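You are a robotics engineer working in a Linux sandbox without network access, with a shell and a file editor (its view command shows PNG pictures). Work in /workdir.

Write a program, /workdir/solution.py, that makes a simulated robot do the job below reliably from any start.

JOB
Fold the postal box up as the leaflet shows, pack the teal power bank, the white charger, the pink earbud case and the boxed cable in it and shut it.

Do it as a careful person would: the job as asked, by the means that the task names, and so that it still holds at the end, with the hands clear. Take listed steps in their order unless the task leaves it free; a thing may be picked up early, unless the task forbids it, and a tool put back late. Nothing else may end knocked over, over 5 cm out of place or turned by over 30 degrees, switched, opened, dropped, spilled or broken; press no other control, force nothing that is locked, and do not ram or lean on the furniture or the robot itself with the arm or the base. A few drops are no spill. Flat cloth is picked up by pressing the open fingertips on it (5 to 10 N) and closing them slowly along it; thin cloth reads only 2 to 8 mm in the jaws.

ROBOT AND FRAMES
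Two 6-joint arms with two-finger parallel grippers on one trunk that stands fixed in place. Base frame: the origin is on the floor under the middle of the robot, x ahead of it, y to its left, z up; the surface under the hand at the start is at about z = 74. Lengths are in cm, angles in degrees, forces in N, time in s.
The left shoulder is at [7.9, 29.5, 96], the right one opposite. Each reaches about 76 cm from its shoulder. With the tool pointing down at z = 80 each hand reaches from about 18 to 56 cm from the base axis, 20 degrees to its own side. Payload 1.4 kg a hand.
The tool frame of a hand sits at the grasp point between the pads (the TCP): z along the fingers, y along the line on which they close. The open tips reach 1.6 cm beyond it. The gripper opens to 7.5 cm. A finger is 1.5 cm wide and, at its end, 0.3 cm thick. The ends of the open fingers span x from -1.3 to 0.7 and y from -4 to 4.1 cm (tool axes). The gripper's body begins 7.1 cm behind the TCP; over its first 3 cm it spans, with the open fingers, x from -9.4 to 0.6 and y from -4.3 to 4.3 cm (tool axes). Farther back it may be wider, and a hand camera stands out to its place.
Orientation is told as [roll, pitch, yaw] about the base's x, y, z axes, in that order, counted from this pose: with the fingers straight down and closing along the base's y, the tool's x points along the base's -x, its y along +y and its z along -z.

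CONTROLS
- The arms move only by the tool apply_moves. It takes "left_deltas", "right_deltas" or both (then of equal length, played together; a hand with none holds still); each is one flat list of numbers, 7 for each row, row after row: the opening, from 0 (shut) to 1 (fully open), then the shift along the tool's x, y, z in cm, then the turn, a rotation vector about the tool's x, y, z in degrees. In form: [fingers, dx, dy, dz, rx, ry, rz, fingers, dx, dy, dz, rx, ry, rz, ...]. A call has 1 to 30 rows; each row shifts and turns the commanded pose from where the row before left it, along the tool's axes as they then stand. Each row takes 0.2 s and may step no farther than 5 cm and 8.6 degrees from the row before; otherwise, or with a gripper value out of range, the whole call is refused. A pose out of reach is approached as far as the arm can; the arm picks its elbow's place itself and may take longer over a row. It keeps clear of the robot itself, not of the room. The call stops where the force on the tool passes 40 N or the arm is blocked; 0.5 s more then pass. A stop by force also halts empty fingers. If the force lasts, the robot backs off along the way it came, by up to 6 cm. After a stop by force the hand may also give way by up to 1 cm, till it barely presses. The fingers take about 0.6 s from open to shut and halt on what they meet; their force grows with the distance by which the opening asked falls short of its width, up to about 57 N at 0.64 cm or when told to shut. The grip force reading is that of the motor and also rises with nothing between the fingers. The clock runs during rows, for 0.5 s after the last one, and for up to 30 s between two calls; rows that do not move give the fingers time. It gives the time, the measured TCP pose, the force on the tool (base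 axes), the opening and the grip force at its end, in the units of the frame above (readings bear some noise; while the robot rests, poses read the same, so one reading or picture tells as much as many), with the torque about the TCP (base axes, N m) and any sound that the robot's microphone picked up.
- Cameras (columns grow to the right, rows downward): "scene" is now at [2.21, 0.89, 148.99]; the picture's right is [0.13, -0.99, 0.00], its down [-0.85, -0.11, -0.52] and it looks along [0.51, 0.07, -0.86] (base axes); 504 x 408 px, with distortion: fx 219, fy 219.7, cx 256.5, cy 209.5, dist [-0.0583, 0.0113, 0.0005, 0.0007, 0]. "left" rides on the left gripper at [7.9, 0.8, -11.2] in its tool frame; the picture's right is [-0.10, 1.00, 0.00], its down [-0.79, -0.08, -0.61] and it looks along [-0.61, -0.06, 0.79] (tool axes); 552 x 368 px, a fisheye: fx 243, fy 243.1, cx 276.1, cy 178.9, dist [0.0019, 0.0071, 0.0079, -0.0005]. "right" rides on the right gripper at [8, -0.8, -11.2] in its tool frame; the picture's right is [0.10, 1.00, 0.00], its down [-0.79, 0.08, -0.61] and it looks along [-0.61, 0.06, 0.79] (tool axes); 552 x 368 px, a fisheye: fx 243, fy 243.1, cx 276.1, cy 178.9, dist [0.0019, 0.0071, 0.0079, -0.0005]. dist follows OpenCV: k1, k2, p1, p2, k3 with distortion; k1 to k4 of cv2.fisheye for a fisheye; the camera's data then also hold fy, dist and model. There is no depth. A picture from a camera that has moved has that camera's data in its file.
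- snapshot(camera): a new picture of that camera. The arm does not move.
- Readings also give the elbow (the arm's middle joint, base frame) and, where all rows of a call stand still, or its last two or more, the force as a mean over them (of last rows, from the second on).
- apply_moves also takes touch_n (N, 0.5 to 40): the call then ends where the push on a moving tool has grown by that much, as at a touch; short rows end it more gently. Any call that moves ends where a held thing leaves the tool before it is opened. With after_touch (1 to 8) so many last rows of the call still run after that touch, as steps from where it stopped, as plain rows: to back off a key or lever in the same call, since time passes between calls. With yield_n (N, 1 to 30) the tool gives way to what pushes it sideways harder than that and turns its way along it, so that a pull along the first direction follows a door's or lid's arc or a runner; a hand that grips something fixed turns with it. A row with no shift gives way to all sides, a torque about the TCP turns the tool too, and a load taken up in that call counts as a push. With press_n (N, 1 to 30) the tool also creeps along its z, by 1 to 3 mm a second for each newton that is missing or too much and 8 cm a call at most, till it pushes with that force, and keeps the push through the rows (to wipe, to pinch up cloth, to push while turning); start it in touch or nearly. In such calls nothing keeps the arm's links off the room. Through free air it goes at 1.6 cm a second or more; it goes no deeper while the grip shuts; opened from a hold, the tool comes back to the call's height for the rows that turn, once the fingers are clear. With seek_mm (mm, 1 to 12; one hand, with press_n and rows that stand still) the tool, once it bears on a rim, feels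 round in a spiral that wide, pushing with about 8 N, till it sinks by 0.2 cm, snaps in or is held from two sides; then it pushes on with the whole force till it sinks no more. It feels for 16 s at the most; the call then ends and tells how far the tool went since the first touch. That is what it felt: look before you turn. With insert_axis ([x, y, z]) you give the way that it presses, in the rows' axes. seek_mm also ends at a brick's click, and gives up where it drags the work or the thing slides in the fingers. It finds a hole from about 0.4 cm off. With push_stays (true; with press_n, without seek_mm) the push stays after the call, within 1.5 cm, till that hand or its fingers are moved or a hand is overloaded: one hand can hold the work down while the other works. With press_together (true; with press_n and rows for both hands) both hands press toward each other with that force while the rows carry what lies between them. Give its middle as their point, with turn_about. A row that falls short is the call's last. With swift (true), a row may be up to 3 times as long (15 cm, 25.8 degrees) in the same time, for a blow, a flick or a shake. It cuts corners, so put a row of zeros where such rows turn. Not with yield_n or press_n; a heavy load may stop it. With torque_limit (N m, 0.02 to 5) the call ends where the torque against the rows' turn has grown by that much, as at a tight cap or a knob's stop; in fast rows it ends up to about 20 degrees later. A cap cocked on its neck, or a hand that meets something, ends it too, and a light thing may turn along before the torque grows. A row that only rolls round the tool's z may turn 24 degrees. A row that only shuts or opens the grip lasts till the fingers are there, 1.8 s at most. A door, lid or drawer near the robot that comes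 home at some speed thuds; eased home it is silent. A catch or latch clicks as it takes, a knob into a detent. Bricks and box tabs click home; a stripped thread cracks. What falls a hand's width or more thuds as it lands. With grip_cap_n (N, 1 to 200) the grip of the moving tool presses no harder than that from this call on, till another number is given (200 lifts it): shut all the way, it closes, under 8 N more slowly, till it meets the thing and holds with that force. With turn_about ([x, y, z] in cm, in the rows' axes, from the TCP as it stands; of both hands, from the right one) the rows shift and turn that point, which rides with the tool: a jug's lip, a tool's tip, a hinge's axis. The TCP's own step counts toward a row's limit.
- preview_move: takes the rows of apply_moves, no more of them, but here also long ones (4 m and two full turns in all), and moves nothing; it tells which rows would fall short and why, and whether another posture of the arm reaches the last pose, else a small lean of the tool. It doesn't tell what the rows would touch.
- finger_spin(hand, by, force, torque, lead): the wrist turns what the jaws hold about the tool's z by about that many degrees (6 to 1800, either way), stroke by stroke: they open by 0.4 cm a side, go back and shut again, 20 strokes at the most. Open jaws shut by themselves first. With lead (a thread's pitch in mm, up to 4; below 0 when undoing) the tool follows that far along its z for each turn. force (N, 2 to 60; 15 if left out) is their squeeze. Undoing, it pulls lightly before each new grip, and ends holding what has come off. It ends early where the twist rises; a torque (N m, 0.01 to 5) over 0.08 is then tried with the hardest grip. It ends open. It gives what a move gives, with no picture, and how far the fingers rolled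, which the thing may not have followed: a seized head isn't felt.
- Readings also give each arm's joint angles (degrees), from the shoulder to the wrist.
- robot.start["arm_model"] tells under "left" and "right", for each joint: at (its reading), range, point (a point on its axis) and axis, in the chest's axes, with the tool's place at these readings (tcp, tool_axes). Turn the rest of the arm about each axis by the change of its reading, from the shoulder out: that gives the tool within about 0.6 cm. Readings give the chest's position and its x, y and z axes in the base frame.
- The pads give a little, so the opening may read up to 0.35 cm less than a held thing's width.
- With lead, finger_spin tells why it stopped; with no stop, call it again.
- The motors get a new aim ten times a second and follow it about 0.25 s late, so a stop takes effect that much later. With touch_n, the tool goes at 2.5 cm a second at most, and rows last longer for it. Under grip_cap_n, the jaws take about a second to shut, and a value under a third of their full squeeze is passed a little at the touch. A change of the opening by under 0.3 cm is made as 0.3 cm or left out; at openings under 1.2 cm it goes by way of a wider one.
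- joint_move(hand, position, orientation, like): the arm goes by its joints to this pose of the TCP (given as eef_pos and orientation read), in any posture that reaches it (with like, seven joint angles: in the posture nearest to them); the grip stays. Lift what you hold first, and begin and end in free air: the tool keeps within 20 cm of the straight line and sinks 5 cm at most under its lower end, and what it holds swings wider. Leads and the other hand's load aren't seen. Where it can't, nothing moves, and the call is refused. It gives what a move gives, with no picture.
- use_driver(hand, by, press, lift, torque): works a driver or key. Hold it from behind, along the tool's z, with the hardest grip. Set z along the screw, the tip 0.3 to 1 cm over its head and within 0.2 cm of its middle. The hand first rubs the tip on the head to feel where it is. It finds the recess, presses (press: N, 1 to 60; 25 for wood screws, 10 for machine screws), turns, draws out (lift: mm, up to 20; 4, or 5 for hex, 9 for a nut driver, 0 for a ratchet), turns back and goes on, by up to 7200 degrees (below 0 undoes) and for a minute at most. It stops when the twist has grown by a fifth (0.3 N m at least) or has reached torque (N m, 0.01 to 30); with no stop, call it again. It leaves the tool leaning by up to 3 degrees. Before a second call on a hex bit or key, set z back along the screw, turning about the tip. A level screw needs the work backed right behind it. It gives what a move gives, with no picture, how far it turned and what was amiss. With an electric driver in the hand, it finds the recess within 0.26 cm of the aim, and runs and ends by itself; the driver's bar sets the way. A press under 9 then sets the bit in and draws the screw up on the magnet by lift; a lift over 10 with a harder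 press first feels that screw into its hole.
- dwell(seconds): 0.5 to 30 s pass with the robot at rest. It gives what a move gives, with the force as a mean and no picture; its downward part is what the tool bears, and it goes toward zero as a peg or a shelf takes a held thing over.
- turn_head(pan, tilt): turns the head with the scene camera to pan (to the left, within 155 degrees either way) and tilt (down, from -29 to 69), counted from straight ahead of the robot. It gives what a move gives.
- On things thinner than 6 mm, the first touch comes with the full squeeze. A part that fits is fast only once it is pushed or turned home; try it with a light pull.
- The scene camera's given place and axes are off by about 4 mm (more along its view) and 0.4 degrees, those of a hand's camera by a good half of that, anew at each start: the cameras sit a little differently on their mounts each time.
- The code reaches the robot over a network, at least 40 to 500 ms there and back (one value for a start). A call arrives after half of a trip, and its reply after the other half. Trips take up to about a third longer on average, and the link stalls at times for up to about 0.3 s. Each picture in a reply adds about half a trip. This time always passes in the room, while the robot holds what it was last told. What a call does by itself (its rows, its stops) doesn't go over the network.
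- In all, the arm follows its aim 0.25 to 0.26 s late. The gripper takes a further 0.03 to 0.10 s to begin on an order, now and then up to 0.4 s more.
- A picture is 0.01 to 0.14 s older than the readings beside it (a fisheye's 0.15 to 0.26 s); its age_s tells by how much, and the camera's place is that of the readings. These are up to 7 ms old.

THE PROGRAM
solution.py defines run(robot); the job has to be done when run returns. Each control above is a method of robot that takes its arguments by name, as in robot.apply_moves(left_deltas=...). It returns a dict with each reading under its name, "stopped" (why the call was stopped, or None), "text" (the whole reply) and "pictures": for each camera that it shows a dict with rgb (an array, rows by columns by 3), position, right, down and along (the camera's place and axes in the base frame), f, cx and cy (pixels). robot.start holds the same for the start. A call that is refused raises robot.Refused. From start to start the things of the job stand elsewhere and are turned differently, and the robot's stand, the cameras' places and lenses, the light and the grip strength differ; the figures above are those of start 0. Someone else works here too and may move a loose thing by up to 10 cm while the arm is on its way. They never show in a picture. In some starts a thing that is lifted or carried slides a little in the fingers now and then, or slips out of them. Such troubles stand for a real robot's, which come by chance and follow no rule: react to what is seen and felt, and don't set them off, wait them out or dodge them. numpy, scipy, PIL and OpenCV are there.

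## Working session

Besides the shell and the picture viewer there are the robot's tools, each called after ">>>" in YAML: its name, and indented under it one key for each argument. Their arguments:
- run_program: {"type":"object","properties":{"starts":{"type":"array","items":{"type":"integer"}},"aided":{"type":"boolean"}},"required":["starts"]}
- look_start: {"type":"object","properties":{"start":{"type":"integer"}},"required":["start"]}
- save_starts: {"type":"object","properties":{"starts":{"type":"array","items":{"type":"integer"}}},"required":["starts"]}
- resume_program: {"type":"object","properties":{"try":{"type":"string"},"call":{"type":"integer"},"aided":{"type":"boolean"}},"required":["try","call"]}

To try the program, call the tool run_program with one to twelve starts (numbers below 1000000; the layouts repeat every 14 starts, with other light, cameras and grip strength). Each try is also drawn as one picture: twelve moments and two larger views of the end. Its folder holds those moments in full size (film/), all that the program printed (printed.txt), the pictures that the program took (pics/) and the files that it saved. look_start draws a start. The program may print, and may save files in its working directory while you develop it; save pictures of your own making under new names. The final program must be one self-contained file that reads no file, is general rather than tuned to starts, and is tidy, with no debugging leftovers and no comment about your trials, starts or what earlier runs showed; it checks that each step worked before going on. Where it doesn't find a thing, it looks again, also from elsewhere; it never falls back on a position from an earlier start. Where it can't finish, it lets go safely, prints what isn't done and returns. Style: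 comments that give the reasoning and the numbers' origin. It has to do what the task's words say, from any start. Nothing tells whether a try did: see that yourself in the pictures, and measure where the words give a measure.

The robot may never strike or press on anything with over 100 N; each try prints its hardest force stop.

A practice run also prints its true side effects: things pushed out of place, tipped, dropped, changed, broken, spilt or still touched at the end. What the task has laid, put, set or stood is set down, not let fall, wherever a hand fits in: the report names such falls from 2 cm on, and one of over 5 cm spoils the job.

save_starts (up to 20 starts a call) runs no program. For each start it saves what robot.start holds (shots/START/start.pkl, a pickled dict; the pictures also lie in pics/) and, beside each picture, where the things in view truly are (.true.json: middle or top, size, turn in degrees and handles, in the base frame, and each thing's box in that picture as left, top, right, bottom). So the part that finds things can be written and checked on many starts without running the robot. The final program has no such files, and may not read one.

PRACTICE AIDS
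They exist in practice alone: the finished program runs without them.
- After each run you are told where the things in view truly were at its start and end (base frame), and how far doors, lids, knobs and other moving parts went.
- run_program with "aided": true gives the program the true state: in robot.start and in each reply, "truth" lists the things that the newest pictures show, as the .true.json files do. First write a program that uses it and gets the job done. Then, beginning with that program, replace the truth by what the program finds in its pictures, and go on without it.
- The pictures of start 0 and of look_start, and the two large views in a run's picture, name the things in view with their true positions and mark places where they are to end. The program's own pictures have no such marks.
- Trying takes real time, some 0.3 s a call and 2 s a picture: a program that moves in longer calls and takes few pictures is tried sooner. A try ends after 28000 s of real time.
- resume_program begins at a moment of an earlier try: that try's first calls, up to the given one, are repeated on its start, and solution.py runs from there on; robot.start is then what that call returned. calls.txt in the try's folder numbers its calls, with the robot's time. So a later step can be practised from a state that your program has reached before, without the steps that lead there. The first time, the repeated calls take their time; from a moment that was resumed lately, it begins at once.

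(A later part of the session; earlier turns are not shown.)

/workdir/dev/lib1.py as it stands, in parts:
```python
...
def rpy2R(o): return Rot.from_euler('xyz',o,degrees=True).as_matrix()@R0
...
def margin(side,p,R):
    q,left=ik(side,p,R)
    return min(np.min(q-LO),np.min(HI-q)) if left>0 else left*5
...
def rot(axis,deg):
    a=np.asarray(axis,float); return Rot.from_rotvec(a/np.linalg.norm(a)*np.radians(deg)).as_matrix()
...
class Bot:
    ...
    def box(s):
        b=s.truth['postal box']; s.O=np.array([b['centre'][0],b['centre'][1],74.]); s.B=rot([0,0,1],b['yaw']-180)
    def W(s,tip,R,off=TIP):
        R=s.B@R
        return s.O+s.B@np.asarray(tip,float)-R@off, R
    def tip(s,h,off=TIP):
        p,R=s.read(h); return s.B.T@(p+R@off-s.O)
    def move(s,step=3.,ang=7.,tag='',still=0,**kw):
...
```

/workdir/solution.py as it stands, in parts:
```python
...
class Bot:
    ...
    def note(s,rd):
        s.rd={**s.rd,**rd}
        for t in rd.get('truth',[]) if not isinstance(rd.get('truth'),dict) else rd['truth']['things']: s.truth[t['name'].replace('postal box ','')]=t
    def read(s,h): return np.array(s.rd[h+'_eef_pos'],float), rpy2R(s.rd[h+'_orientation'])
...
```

View /workdir/tmp/all0.png

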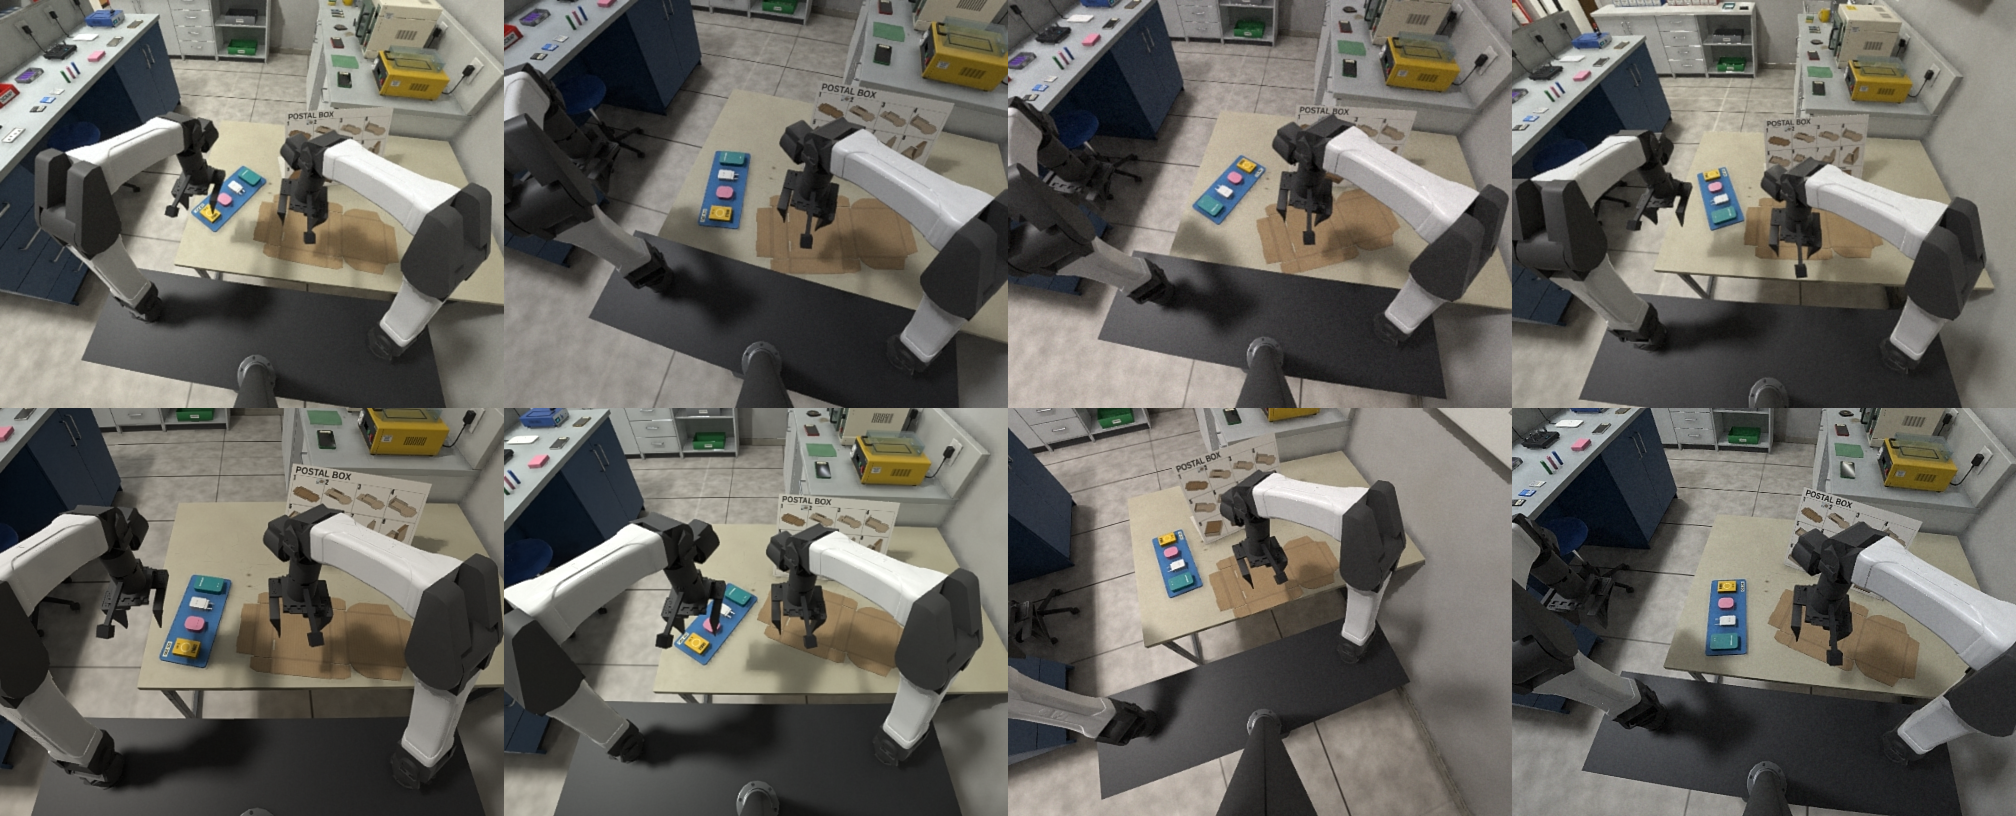

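```bash
cd /workdir; cut -c1-200 runs/015_start0/printed.txt; sed -n '/^def run/,$p' runs/015_start0/solution.py; head -8 runs/017_start0/printed.txt | cut -c1-200
```

```text
touch A [-6.88 -0.02  0.58] B [-14.38  -0.01   0.33] F [-0.5, 0.1, 2.0] Ty 0.07 w 7.51 0.0 a 0.0 [42.1, -12.9]
press A [-6.98 -0.08  0.42] B [-14.46  -0.09   0.18] F [2.1, 1.6, 23.8] Ty 0.92 w 7.48 0.0 a 0.0 [42.1, -12.9]
bal-0.5 A [-6.94 -0.08  0.33] B [-14.42  -0.06   0.25] F [-0.6, 1.8, 20.0] Ty 0.7 w 7.48 0.1 a 0.0 [42.1, -12.9]
bal1.0 A [-6.9  -0.1   0.16] B [-14.38  -0.07   0.26] F [-0.2, 0.9, 16.0] Ty 0.58 w 7.48 0.0 a 0.0 [42.1, -12.9]
bal2.5 A [-6.91 -0.09  0.07] B [-14.39  -0.05   0.31] F [-4.2, 2.3, 17.4] Ty -0.61 w 7.48 0.1 a 0.0 [42.1, -12.9]
     box [42.1, -12.9, 74.1] 176.0 tilt 0 {}
squeeze A [-8.08 -0.09  0.16] B [-13.59  -0.08   0.41] F [-3.7, 3.0, 18.9] Ty -0.52 w 5.51 11.5 a 2.1 [42.0, -12.9]
     box [42.0, -12.9, 74.1] 176.0 tilt 0 {'R side': 2.1}
lean3 A [-8.11 -0.09  0.21] B [-13.56  -0.07   0.75] F [-4.8, 2.9, 18.3] Ty -0.57 w 5.48 10.9 a 5.6 [42.0, -12.9]
lean6 A [-8.14 -0.06  0.29] B [-13.56  -0.03   1.09] F [-3.9, 3.1, 17.9] Ty -0.61 w 5.48 9.7 a 8.9 [42.0, -12.9]
lean10 A [-8.18 -0.04  0.35] B [-13.49  -0.     1.54] F [-2.8, 3.3, 20.9] Ty -0.79 w 5.45 8.9 a 13.6 [42.0, -12.9]
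lean15 A [-8.2  -0.04  0.49] B [-13.37   0.02   2.14] F [-1.7, 2.7, 20.8] Ty -0.77 w 5.43 7.1 a 19.5 [42.0, -12.9]
lean20 A [-8.32  0.01  0.67] B [-12.83   0.07   2.56] F [1.6, 3.8, 19.7] Ty -0.47 w 4.89 0.1 a 5.8 [41.9, -12.9]
lean30 A [-9.98  0.01  1.28] B [-10.46   0.01   1.58] F [3.2, 0.7, 9.4] Ty -0.04 w 0.57 0.0 a 5.8 [40.6, -12.9]
     box [40.6, -12.9, 74.1] 177.0 tilt 0 {'R side': 5.8}
open A [-7.37  0.1   1.96] B [-13.66   0.15   6.06] F [2.2, 0.2, -0.4] Ty 0.02 w 7.51 0.1 a 5.8 [41.4, -13.4]
     box [41.4, -13.4, 74.1] 176.0 tilt 0 {'R side': 5.8}
wait A [-7.36  0.09  1.97] B [-13.65   0.14   6.07] F [0.9, 0.9, 0.8] Ty 0.0 w 7.51 0.0 a 5.8 [41.4, -13.4]
def run(robot):
    b=Bot(robot); b.box()
    def RR(lean): return rot([0,1,0],lean)@rpy2R([0,0,90])
    def st(tag):
        rd=b.rd; w=rd['right_gripper_width']
        print(tag,'A',b.tip('right',np.array([0,-w/2,1.6])).round(2),'B',b.tip('right',np.array([0,w/2,1.6])).round(2),'F',rd['right_ft_force'],'Ty',rd['right_ft_torque'][1],'w',w,rd['right_grip_force'],'a',b.truth['right side']['now'],b.truth['postal box']['centre'][:2])
    b.move(left=(np.array([28,35,98.]),rpy2R([0,0,0]),0),right=(*b.W([-10.6,0,5],RR(-2)),1))
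    b.move(right=b.W([-10.6,0,1.2],RR(-2)))
    b.move(right=b.W([-10.6,0,-1],RR(-2)),step=0.15,touch_n=3); st('touch')
    z=b.tip('right')[2]
    b.move(right=b.W([-10.6,0,z-0.8],RR(-2)),step=0.2); st('press')
    lean=-2
    for k in range(10):
        if b.rd['right_ft_torque'][1]/b.rd['right_ft_force'][2]<-0.015: break
        lean+=1.5
        b.move(right=b.W([-10.6,0,z-0.8],RR(lean)),step=0.2); st(f'bal{lean}')
    b.angles('','right')
    b.move(right=(*b.cmd['right'],0.0),grip_cap_n=9,still=8); st('squeeze')
    b.angles('','right')
    w=b.rd['right_gripper_width']; A=np.array([0,-w/2,1.6])
    p,R=b.cmd['right']; a=b.B.T@(p+R@A-b.O)
    for d in [3,6,10,15,20,30]:
        b.move(right=b.W(a,RR(lean+d),A),ang=1.5); st(f'lean{d}')
    b.angles('','right')
    b.move(right=[(b.cmd['right'][0]+[0,0,1],b.cmd['right'][1],1),(b.cmd['right'][0]+[0,0,3],b.cmd['right'][1],1)],still=4); st('open')
    b.angles('','right')
    b.note(robot.dwell(seconds=5)); st('wait')
press [-13.7  -0.1   0.3] F [-6.2, 5.3, 26.5] w 7.45 0.0 a 5.8 [41.4, -13.4]
squeeze [-13.5  -0.2   0.2] F [-5.7, 4.4, 26.6] w 7.16 11.1 a 5.4 [41.5, -13.4]
lean10 [-13.5  -0.2   1.7] F [-3.9, 5.0, 26.5] w 7.07 7.8 a 16.6 [41.5, -13.4]
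lean20 [-13.1  -0.1   2.9] F [0.3, 5.3, 28.4] w 6.91 4.6 a 31.1 [41.5, -13.4]
lean30 [-12.3   0.    4.1] F [5.4, 5.1, 27.4] w 6.53 7.7 a 46.4 [41.5, -13.4]
lean40 [-11.7  -0.1   5. ] F [14.1, 5.2, 26.1] w 5.16 0.1 a 24.5 [40.4, -13.9]
!! reach  right -6.0
open [-13.   -0.2   6.8] F [0.0, 1.6, 2.3] w 7.45 0.0 a 24.5 [40.4, -14.1]
```

```bash
cd /workdir; cat > dev/reach1.py <<'EOF'
import sys; sys.path.insert(0,'/workdir/dev')
from lib1 import *
Z=np.array([0,0,1.])
def hand(n,s,phi,psi=0):
    y=s*np.array(n,float); z=-Z; R=np.c_[np.cross(y,z),y,z]
    return rot(np.cross(n,Z),phi)@rot(n,psi)@R
def maxphi(h,O,yaw,A,n,s,psi=0):
    B=rot(Z,yaw); best=None
    for phi in range(-5,71,5):
        R=B@hand(n,s,phi,psi); ok=True
        for w,dz in ((7.5,0),(1,0))+(((7.5,6),) if phi<1 else ()):
            p=np.array([*O,74+dz])+B@np.array([*A,0])-R@np.array([0,-s*w/2,1.6])
            if margin(h,p,R)<2: ok=False
        if not ok: break
        best=phi
    return best
if __name__=='__main__':
  F={'near':('right',(-6,0),(-1,0,0)),'far':('right',(6.5,-2),(1,0,0)),'front':('left',(0,11.5),(0,1,0)),'nwing':('right',(-5,-22),(-1,0,0)),'fwing':('right',(5,-22),(1,0,0)),'tuck':('right',(0,-26),(0,-1,0))}
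  for yaw in (0,15,-15):
   for O in [(35,-6),(38,-10),(42,-7),(42,-14),(42,-21),(46,-7),(46,-20)]:
    print(yaw,O,' '.join(f"{k}:{maxphi(h,O,yaw,A,n,1)}/{maxphi(h,O,yaw,A,n,-1)}" for k,(h,A,n) in F.items()))
EOF
python dev/reach1.py
```

```text
0 (35, -6) near:40/None far:-5/70 front:35/None nwing:50/50 fwing:50/55 tuck:None/70
0 (38, -10) near:40/None far:65/70 front:20/None nwing:45/45 fwing:55/55 tuck:None/70
0 (42, -7) near:30/None far:70/None front:20/None nwing:40/40 fwing:60/60 tuck:None/70
0 (42, -14) near:35/40 far:65/70 front:5/None nwing:40/35 fwing:65/60 tuck:None/70
0 (42, -21) near:40/40 far:60/65 front:None/None nwing:40/35 fwing:70/60 tuck:None/70
0 (46, -7) near:25/None far:None/None front:10/None nwing:30/30 fwing:65/65 tuck:None/65
0 (46, -20) near:30/35 far:None/None front:None/None nwing:30/30 fwing:None/65 tuck:None/70
15 (35, -6) near:40/None far:60/70 front:30/None nwing:40/40 fwing:60/55 tuck:None/70
15 (38, -10) near:35/40 far:60/65 front:20/None nwing:40/35 fwing:65/60 tuck:None/70
15 (42, -7) near:30/30 far:None/None front:20/None nwing:30/30 fwing:None/65 tuck:None/70
15 (42, -14) near:35/35 far:65/65 front:10/None nwing:30/30 fwing:None/65 tuck:None/70
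15 (42, -21) near:40/40 far:65/60 front:0/5 nwing:None/25 fwing:None/70 tuck:None/None
15 (46, -7) near:25/25 far:None/None front:15/None nwing:25/20 fwing:None/None tuck:None/None
15 (46, -20) near:30/30 far:None/None front:None/None nwing:None/20 fwing:None/None tuck:None/None
-15 (35, -6) near:45/None far:None/70 front:35/None nwing:60/65 fwing:40/55 tuck:None/70
-15 (38, -10) near:45/None far:None/70 front:20/None nwing:55/55 fwing:45/55 tuck:None/70
-15 (42, -7) near:30/None far:None/None front:15/None nwing:50/50 fwing:50/60 tuck:None/65
-15 (42, -14) near:35/None far:-5/70 front:None/None nwing:45/50 fwing:55/55 tuck:None/70
-15 (42, -21) near:40/None far:60/70 front:None/None nwing:45/45 fwing:60/55 tuck:None/70
-15 (46, -7) near:25/None far:None/None front:None/None nwing:40/45 fwing:55/65 tuck:None/60
-15 (46, -20) near:30/None far:65/None front:None/None nwing:40/40 fwing:60/60 tuck:None/70
```

```bash
cd /workdir; cat dev/lib1.py > dev/lib2.py; cat >> dev/lib2.py <<'EOF'
Z=np.array([0,0,1.])
def sind(a): return np.sin(np.radians(a))
def cosd(a): return np.cos(np.radians(a))
def hand(n,s,phi,psi=0):
    y=s*np.array(n,float); z=-Z; R=np.c_[np.cross(y,z),y,z]
    return rot(np.cross(n,Z),phi)@rot(n,psi)@R
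def now(b,names): return [b.truth[k]['now'] if k in b.truth else None for k in names]
def stroke(b,h,names,H,n,s,L,th0,d,phimax,thf=None,psi=0,P=0.9,level=None,gap=0.7,verbose=True,cap=14):
    n=np.array(n,float); H=np.array([*H,0.]); t=np.cross(n,Z)
    def fin(w): return np.array([0,-s*w/2,1.6])
    def st(tag):
        rd=b.rd; w=rd[h+'_gripper_width']; a=b.tip(h,fin(w))-H; bb=b.tip(h,fin(-w))-H
        if verbose: print(f"  {tag} A {a@n:.2f},{a[2]:.2f} B {bb@n:.2f},{bb[2]:.2f} Fn {b.B.T@rd[h+'_ft_force']@n:.0f} Fz {rd[h+'_ft_force'][2]:.0f} sh {share():.2f} w {w} g {rd[h+'_grip_force']} a {now(b,names)} {b.truth['postal box']['centre'][:2]}")
    def share():
        rd=b.rd; return 0.5-(b.B.T@rd[h+'_ft_torque']@t)/max(rd[h+'_ft_force'][2],5)/max(rd[h+'_gripper_width'],1)*100
    w0=min(7.5,d+L*cosd(th0)+gap); A=H-n*d; mid=A+n*w0/2
    lean=-3 if level is None else level
    def at(z,lean): return b.W(mid+Z*z,hand(n,s,lean,psi))
    b.move(**{h:[(*at(6,lean),w0/7.5),at(1.2,lean)]},grip_cap_n=200)
    b.move(**{h:at(-1.5,lean)},step=0.2,touch_n=4)
    z=b.tip(h)[2]-P
    b.move(**{h:at(z,lean)},step=0.3); st('press')
    step=2.; last=0
    for k in range(10):
        sh=share()
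        if 0.3<sh<0.85: break
        sg=1 if sh<0.5 else -1
        if last and sg!=last: step/=2
        last=sg; lean+=sg*step
        b.move(**{h:at(z,lean)},step=0.3)
    st(f'level {lean} {k}')
    b.move(**{h:(*b.cmd[h],0.)},grip_cap_n=7,still=3); st('squeeze')
    w=b.rd[h+'_gripper_width']; d=w-L*cosd(th0)
    a=mid-n*w/2+Z*(z+w/2*sind(-lean))
    hh=L*sind(th0); path=[]
    def stuck(phi):
        th=np.arange(th0,171,.5); x=d+L*cosd(th); y=L*sind(th)
        k=np.argmax(y*cosd(phi)-x*sind(phi)>=hh); k=k if y[k]*cosd(phi)-x[k]*sind(phi)>=hh else np.argmax(y*cosd(phi)-x*sind(phi))
        return th[k],x[k]*cosd(phi)+y[k]*sind(phi)
    ph=0
    for top in np.linspace(0,phimax,4)[1:]:
        path=[]
        for ph in np.arange(ph+2,top+1.9,2):
            th,wi=stuck(ph); path.append((*b.W(a,hand(n,s,lean+ph,psi),fin(wi)),(wi-0.5)/7.5))
        b.move(**{h:path},grip_cap_n=cap); st(f'roll{ph:.0f} th{th:.0f} w{wi:.2f}')
    if thf:
        wf=d*sind(thf)/sind(thf-ph); R=hand(n,s,lean+ph,psi)
        for w1,w2 in zip(np.linspace(wi,wf,4)[:-1],np.linspace(wi,wf,4)[1:]):
            b.move(**{h:[(*b.W(a,R,fin(x)),x/7.5) for x in np.linspace(w1,w2,5)[1:]]},grip_cap_n=25); st(f'close{w2:.2f}')
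        b.move(**{h:[(*b.W(a,R,fin(x)),x/7.5) for x in np.linspace(wf,5.5,6)[1:]]})
        b.move(**{h:[b.W(a+Z*2,hand(n,s,lean+ph,psi),fin(5.5)),b.W(a+Z*8,hand(n,s,lean+10,psi),fin(5.5))]})
    else:
        b.move(**{h:[(*b.W(a+Z*P,hand(n,s,lean+ph,psi),fin(wi)),min(1,(wi+1)/7.5)),b.W(a+Z*5+n*0.5,hand(n,s,lean+10,psi),fin(wi))]})
    st('end')
    return lean
EOF
cat dev/lib2.py > solution.py; cat >> solution.py <<'EOF'
def run(robot):
    b=Bot(robot); b.box()
    b.move(left=(np.array([28,35,98.]),rpy2R([0,0,0]),0),right=(*b.W([-10,0,10],hand([-1,0,0],1,0)),1))
    N=['right side']; lv=None
    for k in range(4):
        b.box(); th0=now(b,N)[0]; d=min(3.6,7.5-0.7-4.85*cosd(th0))
        fin=138 if th0>35 else None
        print('stroke',th0,d)
        lv=stroke(b,'right',N,(-9.15,0),[-1,0,0],1,4.85,th0,d,34,fin,level=lv)
        if fin: break
EOF
```

```text
(no output)
```

>>> run_program:
  starts: [0]
  aided: true

```text
start 0: the program ran to its end; ended at 85 s after 44 calls; force stops 0; side effects: none; picture: runs/026_start0/film.png
truly, at the start (base frame, cm): postal box middle [42.1, -12.9, 74.1], turned 176.0 degrees; teal power bank middle [62.7, 11.8, 75.7], turned 148.0 degrees; postal box inside top [42.0, -13.1, 74.3], turned 176.0 degrees; white charger middle [55.9, 16.0, 75.7], turned 148.0 degrees; pink earbud case middle [49.6, 20.0, 75.7], turned 148.0 degrees; boxed cable middle [42.8, 24.2, 75.6], turned 148.0 degrees; postal box right side middle [30.5, -12.1, 74.1], turned to 0.0 degrees (shut 90.0, open 0.0); postal box right front ear middle [31.3, -0.9, 74.1], turned to -0.0 degrees (shut 90.0, open 0.0); postal box front wall middle [42.8, -1.8, 74.1], turned to -0.0 degrees (shut 90.0, open 0.0); postal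 box wall top middle [43.0, 0.9, 74.1], turned to -0.0 degrees (shut 90.0, open 0.0); postal box inner wall middle [43.2, 3.6, 74.1], turned to 0.0 degrees (shut 90.0, open 0.0); postal box right back ear middle [29.8, -23.1, 74.1], turned to 0.0 degrees (shut 90.0, open 0.0); postal box back wall middle [41.3, -23.9, 74.1], turned to -0.0 degrees (shut 90.0, open 0.0); work tray middle [52.9, 18.4, 74.3], turned 148.0 degrees; postal box left side middle [53.6, -13.7, 74.1], turned to 0.0 degrees (shut 90.0, open 0.0); postal box left front ear middle [54.4, -2.5, 74.1], turned to -0.0 degrees (shut 90.0, open 0.0)
truly, at the end (base frame, cm): postal box middle [41.0, -13.1, 74.2], turned 177.0 degrees; teal power bank middle [62.7, 11.8, 75.7], turned 148.0 degrees; postal box inside top [41.0, -13.3, 74.3], turned 177.0 degrees; white charger middle [55.9, 16.0, 75.7], turned 148.0 degrees; pink earbud case middle [49.6, 20.0, 75.7], turned 148.0 degrees; boxed cable middle [42.8, 24.2, 75.6], turned 148.0 degrees; postal box right side middle [29.4, -12.5, 74.4], turned to 7.1 degrees (shut 90.0, open 0.0); postal box right front ear middle [30.1, -1.2, 74.4], turned to 0.0 degrees (shut 90.0, open 0.0); postal box right back ear middle [28.8, -23.5, 74.4], turned to 0.1 degrees (shut 90.0, open 0.0); postal box front wall middle [41.6, -2.1, 74.2], turned to 0.1 degrees (shut 90.0, open 0.0); postal box back wall middle [40.3, -24.2, 74.2], turned to -0.0 degrees (shut 90.0, open 0.0); postal box wall top middle [41.8, 0.7, 74.2], turned to -0.0 degrees (shut 90.0, open 0.0); postal box inner wall middle [41.9, 3.3, 74.2], turned to -0.0 degrees (shut 90.0, open 0.0); postal box left side middle [52.5, -13.8, 74.2], turned to 0.0 degrees (shut 90.0, open 0.0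); postal box right lid wing middle [29.1, -34.4, 74.2], turned to 0.1 degrees (shut 90.0, open 0.0); postal box left front ear middle [53.2, -2.6, 74.2], turned to 0.1 degrees (shut 90.0, open 0.0)
truly, parts that move: postal box right side turns from 90 (shut) to 0 (open) degrees: 0 at the start, 0 to 15.2 on the way, 7.1 at the end; postal box right front ear turns from 90 (shut) to 0 (open) degrees: -0 at the start, -0 to -0 on the way, 0 at the end; postal box front wall turns from 90 (shut) to 0 (open) degrees: -0 at the start, -0 to 0.1 on the way, 0.1 at the end; postal box wall top turns from 90 (shut) to 0 (open) degrees: -0 at the start, -0 to -0 on the way, -0 at the end; postal box inner wall turns from 90 (shut) to 0 (open) degrees: 0 at the start, 0 to 0 on the way, -0 at the end; postal box right back ear turns from 90 (shut) to 0 (open) degrees: 0 at the start, 0 to 0.1 on the way, 0.1 at the end; postal box back wall turns from 90 (shut) to 0 (open) degrees: -0 at the start, -0 to 0.1 on the way, -0 at the end; postal box left side turns from 90 (shut) to 0 (open) degrees: 0 at the start, 0 to 0 on the way, 0 at the end
.80,0.25 Fn 1 Fz 18 sh 0.53 w 6.24 g 9.4 a [-0.0] [41.6, -12.9]
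  roll12 th16 w6.20 A -1.31,0.37 B 4.66,1.75 Fn 4 Fz 18 sh 1.21 w 6.13 g 13.2 a [15.2] [41.6, -12.9]
  roll24 th31 w6.08 A -0.93,0.70 B 4.18,3.21 Fn -2 Fz 20 sh 1.03 w 5.7 g 0.0 a [7.0] [41.6, -12.9]
  roll34 th44 w5.94 A -0.85,1.05 B 3.49,4.20 Fn -4 Fz 19 sh 1.02 w 5.37 g 0.1 a [7.0] [41.6, -12.9]
  end A -1.22,4.22 B 5.60,5.65 Fn -1 Fz -0 sh 0.44 w 6.97 g 0.1 a [7.0] [41.6, -13.0]
stroke 7.0 1.9861511645395886
  press A -1.87,0.06 B 5.52,0.28 Fn 7 Fz 23 sh 0.97 w 7.4 g 0.0 a [7.0] [41.6, -13.0]
  level 2.0 3 A -1.90,0.06 B 5.55,0.26 Fn 6 Fz 23 sh 0.80 w 7.45 g 0.0 a [7.0] [41.6, -13.0]
  squeeze A -1.65,0.05 B 5.10,0.21 Fn 3 Fz 24 sh 0.66 w 6.75 g 5.4 a [7.0] [41.4, -13.0]
  roll12 th24 w6.64 A -1.54,0.33 B 4.59,1.75 Fn 2 Fz 21 sh 0.99 w 6.29 g 0.0 a [7.0] [41.4, -13.0]
  roll24 th41 w6.41 A -1.26,0.62 B 4.06,3.20 Fn -1 Fz 22 sh 1.04 w 5.91 g 0.0 a [7.0] [41.4, -13.0]
  roll34 th54 w6.15 A -1.15,1.02 B 3.32,4.33 Fn -5 Fz 22 sh 1.03 w 5.56 g 0.1 a [7.0] [41.3, -13.0]
  end A -1.63,4.07 B 5.38,5.54 Fn -1 Fz -1 sh 0.47 w 7.16 g 0.0 a [7.0] [41.3, -13.0]
stroke 7.0 1.9861511645395886
  press A -1.91,0.08 B 5.51,0.32 Fn 6 Fz 21 sh 1.00 w 7.42 g 0.1 a [7.0] [41.3, -13.0]
  level 1.5 4 A -1.94,0.09 B 5.48,0.27 Fn 1 Fz 22 sh 0.50 w 7.42 g 0.2 a [7.0] [41.3, -13.0]
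  squeeze A -1.83,0.08 B 5.38,0.26 Fn 3 Fz 22 sh 0.56 w 7.21 g 4.2 a [7.0] [41.2, -13.0]
  roll12 th25 w7.07 A -1.69,0.32 B 4.85,1.85 Fn 2 Fz 23 sh 1.01 w 6.72 g 0.1 a [7.0] [41.2, -13.0]
  roll24 th43 w6.77 A -1.43,0.59 B 4.31,3.34 Fn -2 Fz 22 sh 1.02 w 6.37 g 0.0 a [7.0] [41.2, -13.0]
  roll34 th58 w6.43 A -1.34,1.00 B 3.51,4.57 Fn -5 Fz 20 sh 1.05 w 6.02 g 0.0 a [7.0] [41.1, -13.0]
  end A -1.92,4.17 B 5.33,5.67 Fn -1 Fz -1 sh 0.55 w 7.4 g 0.1 a [7.0] [41.1, -13.1]
stroke 7.0 1.9861511645395886
  press A -1.96,0.03 B 5.41,0.23 Fn 4 Fz 25 sh 0.64 w 7.37 g 0.0 a [7.0] [41.1, -13.1]
  level 1.5 0 A -1.96,0.03 B 5.41,0.23 Fn 4 Fz 25 sh 0.64 w 7.37 g 0.0 a [7.0] [41.1, -13.1]
  squeeze A -1.83,0.03 B 5.34,0.21 Fn 3 Fz 26 sh 0.62 w 7.18 g 6.0 a [7.0] [41.0, -13.1]
  roll12 th25 w7.04 A -1.52,0.25 B 4.96,1.82 Fn 2 Fz 24 sh 1.02 w 6.67 g 0.0 a [7.0] [41.0, -13.1]
  roll24 th43 w6.75 A -1.43,0.58 B 4.25,3.35 Fn -3 Fz 26 sh 1.01 w 6.32 g 0.0 a [7.0] [41.0, -13.1]
  roll34 th58 w6.41 A -1.40,0.93 B 3.40,4.43 Fn -6 Fz 25 sh 1.02 w 5.94 g 0.0 a [7.1] [41.0, -13.1]
  end A -1.80,3.96 B 5.50,5.43 Fn -1 Fz -0 sh 0.54 w 7.45 g 0.0 a [7.1] [41.0, -13.1]
```

```bash
cd /workdir; python - <<'EOF'
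s=open('dev/lib2.py').read()
s=s.replace("verbose=True,cap=14):","verbose=True,cap=12,mode='cap',dphi=2):")
s=s.replace("""    w=b.rd[h+'_gripper_width']; d=w-L*cosd(th0)
""","""    w=b.rd[h+'_gripper_width']; d=w-L*cosd(th0)
    if mode=='cap': b.move(**{h:(*b.cmd[h],0.)},grip_cap_n=cap,still=3)
    else: b.move(**{h:(*b.cmd[h],(w-0.3)/7.5)},grip_cap_n=200,still=3)
    st('firm')
""")
s=s.replace("np.arange(ph+2,top+1.9,2)","np.arange(ph+dphi,top+dphi-.1,dphi)")
s=s.replace("fin(wi)),(wi-0.5)/7.5))","fin(wi)),0. if mode=='cap' else (wi-0.4)/7.5))")
s=s.replace("b.move(**{h:path},grip_cap_n=cap); st","b.move(**{h:path}); st")
s=s.replace("    b.move(**{h:at(z,lean)},step=0.3); st('press')","    b.move(**{h:at(z,lean)},step=0.3)")
open('dev/lib2.py','w').write(s)
EOF
cat dev/lib2.py > solution.py; cat >> solution.py <<'EOF'
def run(robot):
    b=Bot(robot); b.box()
    b.move(left=(np.array([28,35,98.]),rpy2R([0,0,0]),0),right=(*b.W([-10,0,10],hand([-1,0,0],1,0)),1))
    for N,H,n,s,mode in ((['right side'],(-9.15,0),[-1,0,0],1,'cap'),(['left side'],(9.15,-3),[1,0,0],-1,'pos')):
      lv=None
      b.move(right=b.W([H[0],0,12],hand(n,s,0)))
      for k in range(2):
        b.note(robot.snapshot(camera='right'))
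        b.box(); th0=now(b,N)[0]; d=min(3.6,7.5-0.7-4.85*cosd(th0))
        fin=138 if th0>35 else None
        print('stroke',mode,th0,d)
        lv=stroke(b,'right',N,H,n,s,4.85,th0,d,34,fin,level=lv,mode=mode)
        if fin: break
EOF
```

```text
(no output)
```

>>> run_program:
  starts: [0]
  aided: true

```text
start 0: the program ran to its end; ended at 102 s after 60 calls; force stops 0; side effects: none; picture: runs/027_start0/film.png
truly, at the start (base frame, cm): postal box middle [42.1, -12.9, 74.1], turned 176.0 degrees; teal power bank middle [62.7, 11.8, 75.7], turned 148.0 degrees; postal box inside top [42.0, -13.1, 74.3], turned 176.0 degrees; white charger middle [55.9, 16.0, 75.7], turned 148.0 degrees; pink earbud case middle [49.6, 20.0, 75.7], turned 148.0 degrees; boxed cable middle [42.8, 24.2, 75.6], turned 148.0 degrees; postal box right side middle [30.5, -12.1, 74.1], turned to 0.0 degrees (shut 90.0, open 0.0); postal box right front ear middle [31.3, -0.9, 74.1], turned to -0.0 degrees (shut 90.0, open 0.0); postal box front wall middle [42.8, -1.8, 74.1], turned to -0.0 degrees (shut 90.0, open 0.0); postal box wall top middle [43.0, 0.9, 74.1], turned to -0.0 degrees (shut 90.0, open 0.0); postal box inner wall middle [43.2, 3.6, 74.1], turned to 0.0 degrees (shut 90.0, open 0.0); postal box right back ear middle [29.8, -23.1, 74.1], turned to 0.0 degrees (shut 90.0, open 0.0); postal box back wall middle [41.3, -23.9, 74.1], turned to -0.0 degrees (shut 90.0, open 0.0); work tray middle [52.9, 18.4, 74.3], turned 148.0 degrees; postal box left side middle [53.6, -13.7, 74.1], turned to 0.0 degrees (shut 90.0, open 0.0); postal box left front ear middle [54.4, -2.5, 74.1], turned to -0.0 degrees (shut 90.0, open 0.0)
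truly, at the end (base frame, cm): postal box middle [40.1, -13.4, 74.2], turned 177.0 degrees; teal power bank middle [62.7, 11.8, 75.7], turned 148.0 degrees; postal box inside top [40.1, -13.6, 74.3], turned 177.0 degrees; white charger middle [55.9, 16.0, 75.7], turned 148.0 degrees; pink earbud case middle [49.6, 20.0, 75.7], turned 148.0 degrees; boxed cable middle [42.8, 24.2, 75.6], turned 148.0 degrees; postal box left side middle [51.6, -13.9, 74.2], turned to 0.2 degrees (shut 90.0, open 0.0); postal box left back ear middle [51.1, -24.9, 74.2], turned to 0.2 degrees (shut 90.0, open 0.0); postal box back wall middle [39.5, -24.5, 74.2], turned to -0.0 degrees (shut 90.0, open 0.0); postal box left front ear middle [52.1, -2.7, 74.2], turned to 0.0 degrees (shut 90.0, open 0.0); postal box front wall middle [40.6, -2.3, 74.2], turned to 0.2 degrees (shut 90.0, open 0.0); postal box left lid wing middle [49.6, -35.8, 74.2], turned to 0.0 degrees (shut 90.0, open 0.0); postal box wall top middle [40.7, 0.4, 74.2], turned to -0.0 degrees (shut 90.0, open 0.0); postal box lid middle [39.0, -35.0, 74.1], turned to 0.0 degrees (shut 90.0, open 0.0); postal box inner wall middle [40.8, 3.1, 74.2], turned to -0.0 degrees (shut 90.0, open 0.0); postal box right side middle [28.6, -12.9, 74.6], turned to 11.1 degrees (shut 90.0, open 0.0)
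truly, parts that move: postal box right side turns from 90 (shut) to 0 (open) degrees: 0 at the start, 0 to 32.2 on the way, 11.1 at the end; postal box right front ear turns from 90 (shut) to 0 (open) degrees: -0 at the start, -0 to -0 on the way, 0 at the end; postal box front wall turns from 90 (shut) to 0 (open) degrees: -0 at the start, -0 to 0.2 on the way, 0.2 at the end; postal box wall top turns from 90 (shut) to 0 (open) degrees: -0 at the start, -0 to -0 on the way, -0 at the end; postal box inner wall turns from 90 (shut) to 0 (open) degrees: 0 at the start, 0 to 0 on the way, -0 at the end; postal box right back ear turns from 90 (shut) to 0 (open) degrees: 0 at the start, 0 to 0.1 on the way, 0.1 at the end; postal box back wall turns from 90 (shut) to 0 (open) degrees: -0 at the start, -0 to 0.1 on the way, -0 at the end; postal box left side turns from 90 (shut) to 0 (open) degrees: 0 at the start, 0 to 0.6 on the way, 0.2 at the end
2 Fz 18 sh 0.61 w 6.26 g 9.7 a [-0.0] [41.7, -12.9]
  roll12 th16 w6.22 A -1.26,0.36 B 4.60,1.75 Fn 2 Fz 19 sh 1.19 w 6.02 g 12.1 a [15.2] [41.7, -12.9]
  roll24 th31 w6.10 A -0.82,0.76 B 3.18,2.66 Fn -2 Fz 18 sh 1.05 w 4.43 g 0.0 a [3.4] [41.5, -12.8]
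  roll34 th44 w5.95 A 0.76,1.40 B 1.47,1.92 Fn -0 Fz 4 sh 1.44 w 0.89 g 0.1 a [3.4] [40.1, -13.0]
  end A -1.32,4.25 B 5.46,5.70 Fn -2 Fz -1 sh 0.44 w 6.94 g 0.1 a [3.4] [40.9, -13.4]
stroke cap 3.4 1.9585368345697383
  level 2.0 3 A -1.92,0.07 B 5.55,0.28 Fn 5 Fz 25 sh 0.70 w 7.48 g 0.0 a [3.4] [40.9, -13.4]
  squeeze A -1.84,0.09 B 5.42,0.28 Fn 3 Fz 23 sh 0.69 w 7.26 g 4.3 a [3.4] [40.8, -13.4]
  firm A -1.51,0.11 B 4.73,0.25 Fn 2 Fz 22 sh 0.78 w 6.24 g 8.9 a [3.5] [40.5, -13.4]
  roll12 th21 w7.15 A -1.25,0.36 B 4.60,1.77 Fn 3 Fz 23 sh 1.10 w 6.02 g 12.8 a [16.5] [40.5, -13.4]
  roll24 th39 w6.89 A -0.99,0.69 B 4.14,3.28 Fn -2 Fz 21 sh 1.10 w 5.75 g 8.1 a [32.2] [40.5, -13.4]
  roll34 th54 w6.57 A -0.58,1.17 B 2.52,3.48 Fn -5 Fz 17 sh 1.04 w 3.86 g 0.0 a [11.1] [40.1, -13.4]
  end A -1.77,4.06 B 5.58,5.65 Fn -0 Fz -1 sh 0.45 w 7.51 g 0.1 a [11.1] [40.1, -13.5]
stroke pos 0.1 1.9500073869705545
  level -6.5 4 A -1.85,0.57 B 5.61,-0.27 Fn -2 Fz 8 sh 0.37 w 7.51 g 0.0 a [0.1] [40.1, -13.5]
  squeeze A -1.52,0.54 B 5.22,-0.22 Fn 0 Fz 8 sh 0.90 w 6.78 g 4.9 a [0.1] [40.2, -13.5]
  firm A -1.42,0.52 B 5.16,-0.20 Fn 2 Fz 10 sh 0.89 w 6.62 g 6.8 a [0.4] [40.1, -13.5]
  roll12 th17 w6.72 A -1.45,0.26 B 4.82,0.81 Fn 1 Fz 7 sh 1.08 w 6.29 g 0.0 a [0.0] [40.1, -13.5]
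  roll24 th34 w6.55 A -1.41,0.05 B 4.60,1.91 Fn 0 Fz 4 sh 0.94 w 6.29 g 0.0 a [0.0] [40.1, -13.5]
  roll34 th47 w6.32 A -1.35,-0.02 B 3.98,2.72 Fn 1 Fz -1 sh 0.36 w 5.99 g 0.0 a [0.0] [40.1, -13.5]
  end A -1.57,4.99 B 5.71,5.44 Fn -2 Fz 0 sh 0.47 w 7.29 g 0.2 a [0.0] [40.0, -13.4]
stroke pos 0.0 1.9500000000000002
  level -6.5 3 A -1.82,0.54 B 5.43,-0.28 Fn 2 Fz 12 sh 0.57 w 7.29 g 0.0 a [0.0] [40.0, -13.4]
  squeeze A -1.65,0.50 B 5.22,-0.26 Fn -0 Fz 11 sh 0.92 w 6.91 g 7.3 a [0.2] [40.1, -13.4]
  firm A -1.50,0.49 B 5.16,-0.23 Fn 2 Fz 12 sh 1.01 w 6.7 g 5.0 a [0.6] [40.0, -13.4]
  roll12 th18 w6.84 A -1.57,0.28 B 4.76,0.83 Fn 1 Fz 9 sh 0.97 w 6.35 g 0.1 a [0.2] [40.0, -13.4]
  roll24 th34 w6.66 A -1.55,0.07 B 4.51,1.96 Fn 0 Fz 5 sh 1.12 w 6.35 g 0.0 a [0.2] [40.0, -13.4]
  roll34 th48 w6.41 A -1.43,-0.10 B 3.93,2.70 Fn 1 Fz 3 sh 0.99 w 6.05 g 0.1 a [0.2] [40.1, -13.4]
  end A -1.88,4.96 B 5.56,5.41 Fn 0 Fz 0 sh 0.45 w 7.45 g 0.0 a [0.2] [40.1, -13.4]
```

```bash
cd /workdir; cat dev/lib1.py > dev/lib2.py; cat >> dev/lib2.py <<'EOF'
Z=np.array([0,0,1.])
def sind(a): return np.sin(np.radians(a))
def cosd(a): return np.cos(np.radians(a))
def hand(n,s,phi,psi=0):
    y=s*np.array(n,float); z=-Z; R=np.c_[np.cross(y,z),y,z]
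    return rot(np.cross(n,Z),phi)@rot(n,psi)@R
def now(b,names): return [b.truth[k]['now'] if k in b.truth else None for k in names]
def hide(b):
    b.r.turn_head(pan=150,tilt=-20)
def seat(b,h,H,n,s,d,w0,lean,psi=0,P=20):
    """A on the card, B on the table, both loaded; returns mid point (with commanded z) and lean"""
    t=np.cross(n,Z); mid=H-n*d+n*w0/2
    def share():
        rd=b.rd; return 0.5-(b.B.T@rd[h+'_ft_torque']@t)/max(rd[h+'_ft_force'][2],5)/max(rd[h+'_gripper_width'],1)*100
    def at(z,lean): return b.W(mid+Z*z,hand(n,s,lean,psi))
    b.move(**{h:[(*at(6,lean),w0/7.5),at(1.4,lean)]})
    b.move(**{h:at(-1.5,lean)},step=0.2,touch_n=4)
    z=b.tip(h)[2]-0.8
    b.move(**{h:at(z,lean)},step=0.3)
    step=2.; last=0
    for k in range(12):
        sh=share(); F=b.rd[h+'_ft_force'][2]
        if 0.3<sh<0.8 and abs(F-P)<5: break
        z-=np.clip((P-F)/22,-.5,.5)
        if not 0.3<sh<0.8:
            sg=1 if sh<0.5 else -1
            if last and sg!=last: step=max(step/2,0.5)
            last=sg; lean+=sg*step
        b.move(**{h:at(z,lean)},step=0.3)
    return mid+Z*z,lean
def trial(b,h,names,H,n,s,L,d,lean,cap,dphi,rows,phimax=36,psi=0,P=20):
    n=np.array(n,float); H=np.array([*H,0.]); th0=sum(now(b,names))
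    def fin(w): return np.array([0,-s*w/2,1.6])
    mid,lean=seat(b,h,H,n,s,d,min(7.5,d+L*cosd(th0)+0.7),lean,psi,P)
    b.move(**{h:(*b.cmd[h],0.)},grip_cap_n=cap,still=5)
    w=b.rd[h+'_gripper_width']; d=w-L*cosd(th0); a=mid-n*w/2+Z*(w/2*sind(-lean))
    out=f"{names[0]} cap{cap} th0 {th0} lean {lean} w {w}: "; ph=0
    while ph<phimax:
        path=[]
        for i in range(rows):
            ph+=dphi; path.append(b.W(a,hand(n,s,lean+ph,psi),fin(w)))
        b.move(**{h:path},ang=8.5); rd=b.rd
        w1=rd[h+'_gripper_width']; F=rd[h+'_ft_force'][2]; th=sum(now(b,names))
        ch=np.degrees(np.arctan2(L*sind(th),np.sqrt(max(w1**2-(L*sind(th))**2,.01))))
        out+=f"[{ph} a{th:.0f} w{w1:.2f} g{rd[h+'_grip_force']:.0f} F{F:.0f} ov{L*sind(th)-w1*sind(ph):.2f}] "
        if w1<w-0.9 or rd[h+'_grip_force']<1: break
        w=w1; a=a-Z*np.clip((P-F)/30,-.3,.3)
    b.move(**{h:[(*b.W(a+Z*1,hand(n,s,lean+ph,psi),fin(w)),1),b.W(a+Z*6,hand(n,s,lean+10,psi),fin(w))]})
    print(out,'rest',now(b,names))
    return lean
EOF
cat dev/lib2.py > solution.py; cat >> solution.py <<'EOF'
def run(robot):
    b=Bot(robot); b.box()
    b.move(left=(np.array([28,35,98.]),rpy2R([0,0,0]),0),right=(*b.W([-10,0,10],hand([-1,0,0],1,0)),1))
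    for N,H,n,s,L,lv,cap,dphi,rows in ((['right side'],(-9.15,0),[-1,0,0],1,4.85,1,5,3,1),(['left side'],(9.15,-3),[1,0,0],-1,4.85,-6,7,6,3),
          (['right lid wing'],(-8.74,-22),[-1,0,0],1,3.8,1,3.5,3,2),(['left lid wing'],(8.74,-22),[1,0,0],-1,3.8,-6,7,3,2)):
      b.move(right=b.W([H[0],H[1],12],hand(n,s,0)))
      for k in range(2):
        b.note(robot.snapshot(camera='right')); b.box()
        lv=trial(b,'right',N,H,n,s,L,6.6-L,lv,cap,dphi,rows)
    hide(b)
EOF
```

```text
(no output)
```

>>> run_program:
  starts: [0]
  aided: true

```text
start 0: the program ran to its end; ended at 193 s after 127 calls; force stops 3, the hardest at 44 N; side effects: none; picture: runs/028_start0/film.png
truly, at the start (base frame, cm): postal box middle [42.1, -12.9, 74.1], turned 176.0 degrees; teal power bank middle [62.7, 11.8, 75.7], turned 148.0 degrees; postal box inside top [42.0, -13.1, 74.3], turned 176.0 degrees; white charger middle [55.9, 16.0, 75.7], turned 148.0 degrees; pink earbud case middle [49.6, 20.0, 75.7], turned 148.0 degrees; boxed cable middle [42.8, 24.2, 75.6], turned 148.0 degrees; postal box right side middle [30.5, -12.1, 74.1], turned to 0.0 degrees (shut 90.0, open 0.0); postal box right front ear middle [31.3, -0.9, 74.1], turned to -0.0 degrees (shut 90.0, open 0.0); postal box front wall middle [42.8, -1.8, 74.1], turned to -0.0 degrees (shut 90.0, open 0.0); postal box wall top middle [43.0, 0.9, 74.1], turned to -0.0 degrees (shut 90.0, open 0.0); postal box inner wall middle [43.2, 3.6, 74.1], turned to 0.0 degrees (shut 90.0, open 0.0); postal box right back ear middle [29.8, -23.1, 74.1], turned to 0.0 degrees (shut 90.0, open 0.0); postal box back wall middle [41.3, -23.9, 74.1], turned to -0.0 degrees (shut 90.0, open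 0.0); work tray middle [52.9, 18.4, 74.3], turned 148.0 degrees; postal box left side middle [53.6, -13.7, 74.1], turned to 0.0 degrees (shut 90.0, open 0.0); postal box left front ear middle [54.4, -2.5, 74.1], turned to -0.0 degrees (shut 90.0, open 0.0)
truly, at the end (base frame, cm): postal box middle [40.7, -14.5, 74.2], turned 176.0 degrees; teal power bank middle [62.7, 11.8, 75.7], turned 148.0 degrees; postal box inside top [40.7, -14.6, 74.3], turned 176.0 degrees; white charger middle [55.9, 16.0, 75.7], turned 148.0 degrees; pink earbud case middle [49.6, 20.0, 75.7], turned 148.0 degrees; boxed cable middle [42.8, 24.2, 75.6], turned 148.0 degrees; postal box left lid wing middle [49.6, -37.1, 74.2], turned to 0.4 degrees (shut 90.0, open 0.0); postal box lid middle [39.1, -36.0, 74.1], turned to 0.1 degrees (shut 90.0, open 0.0); postal box left back ear middle [51.4, -26.3, 74.3], turned to 0.2 degrees (shut 90.0, open 0.0); postal box lid flap middle [38.4, -46.1, 74.2], turned to 0.2 degrees (shut 90.0, open 0.0); postal box back wall middle [39.9, -25.5, 74.2], turned to -0.1 degrees (shut 90.0, open 0.0); postal box right lid wing middle [28.6, -35.6, 74.2], turned to 0.4 degrees (shut 90.0, open 0.0); postal box left side middle [52.2, -15.3, 74.3], turned to 3.4 degrees (shut 90.0, open 0.0); postal box right back ear middle [28.4, -24.6, 74.2], turned to 0.4 degrees (shut 90.0, open 0.0); box leaflet middle [73.4, -21.8, 87.3], turned -76.0 degrees; postal box right side middle [29.2, -13.6, 74.2], turned to 0.2 degrees (shut 90.0, open 0.0)
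truly, parts that move: postal box right side turns from 90 (shut) to 0 (open) degrees: 0 at the start, 0 to 0.2 on the way, 0.2 at the end; postal box right front ear turns from 90 (shut) to 0 (open) degrees: -0 at the start, -0 to 0.2 on the way, 0.2 at the end; postal box front wall turns from 90 (shut) to 0 (open) degrees: -0 at the start, -0 to 0.4 on the way, 0.2 at the end; postal box wall top turns from 90 (shut) to 0 (open) degrees: -0 at the start, -0 to -0 on the way, -0 at the end; postal box inner wall turns from 90 (shut) to 0 (open) degrees: 0 at the start, 0 to 0 on the way, -0 at the end; postal box right back ear turns from 90 (shut) to 0 (open) degrees: 0 at the start, 0 to 0.4 on the way, 0.4 at the end; postal box back wall turns from 90 (shut) to 0 (open) degrees: -0 at the start, -0.1 to 0.2 on the way, -0.1 at the end; postal box left side turns from 90 (shut) to 0 (open) degrees: 0 at the start, -0.2 to 3.4 on the way, 3.4 at the end
right side cap5 th0 0.0 lean 2.0 w 7.26: [3 a0 w5.94 g4 F17 ov-0.31]  rest [0.1]
right side cap5 th0 0.1 lean 1.0 w 7.1: [3 a0 w5.75 g4 F16 ov-0.29]  rest [0.1]
!! reach  right -0.4
left side cap7 th0 0.0 lean -4.0 w 6.97: [18 a0 w5.43 g0 F26 ov-1.66]  rest [0.2]
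!! reach  right -1.2
!! reach  right -5.2
   TEXT  right   row 1 (row 1: the arm can't take that pose from this posture; short by 0.4 cm and 1.0 degrees)
!! reach  right -5.1
   TEXT  right   row 2 (row 2: the arm can't take that pose from this posture; short by 0.3 cm and 1.0 degrees)
!! reach  right -9.2
 t=74.0 | r cmd [13.19 -2.04  1.06] tip [13.19 -2.04  1.06] F [0.5, 0.9, 12.1] w 7.18 stopped in row 9 (right hand): the force on the tool passed its limit at 44 N (the readings are from after the stop); the commanded pose is now the measured one
!! reach  right -13.2
!! reach  right -17.3
!! reach  right -21.2
!! reach  right -25.2
!! reach  right -29.1
!! reach  right -33.0
   TEXT  right   row 1 (row 1: joint 4 at its end (1 is at the shoulder); short by 0.3 cm and 1.0 degrees)
!! reach  right -0.0
 t=84.8 | r cmd [13.63 -2.15  2.03] tip [13.63 -2.15  2.03] F [0.9, -0.2, 4.4] w 5.89 stopped in row 1 (right hand): the force on the tool passed its limit at 43 N (the readings are from after the stop); the commanded pose is now the measured one
!! reach  right -20.7
   TEXT  right   row 1 (row 1: the arm can't take that pose from this posture; short by 1.7 cm and 8.0 degrees)
 t=87.7 | r cmd [15.68 -1.43  4.56] tip [15.68 -1.43  4.56] F [-2.0, 0.1, 11.9] w 4.97 stopped in row 4 (right hand): the force on the tool passed its limit at 44 N (the readings are from after the stop); the commanded pose is now the measured one
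!! reach  right -14.8
   TEXT  right   row 7 (row 7: joint 4 at its end (1 is at the shoulder); short by 0.9 cm and 6.0 degrees)
left side cap7 th0 0.2 lean -24.0 w 5.89: [18 a1 w5.45 g7 F12 ov-1.57] [36 a3 w4.97 g0 F12 ov-2.63]  rest [3.4]
right lid wing cap3.5 th0 0.0 lean 2.5 w 7.05: [6 a0 w5.02 g0 F20 ov-0.50]  rest [0.3]
right lid wing cap3.5 th0 0.3 lean 2.5 w 6.94: [6 a0 w5.21 g0 F18 ov-0.53]  rest [0.2]
left lid wing cap7 th0 0.2 lean -7.5 w 6.32: [6 a9 w6.29 g6 F22 ov-0.05] [12 a1 w4.70 g0 F18 ov-0.94]  rest [0.6]
left lid wing cap7 th0 0.6 lean -6.5 w 6.53: [6 a10 w6.48 g5 F19 ov-0.02] [12 a0 w4.86 g0 F17 ov-0.98]  rest [0.4]
```

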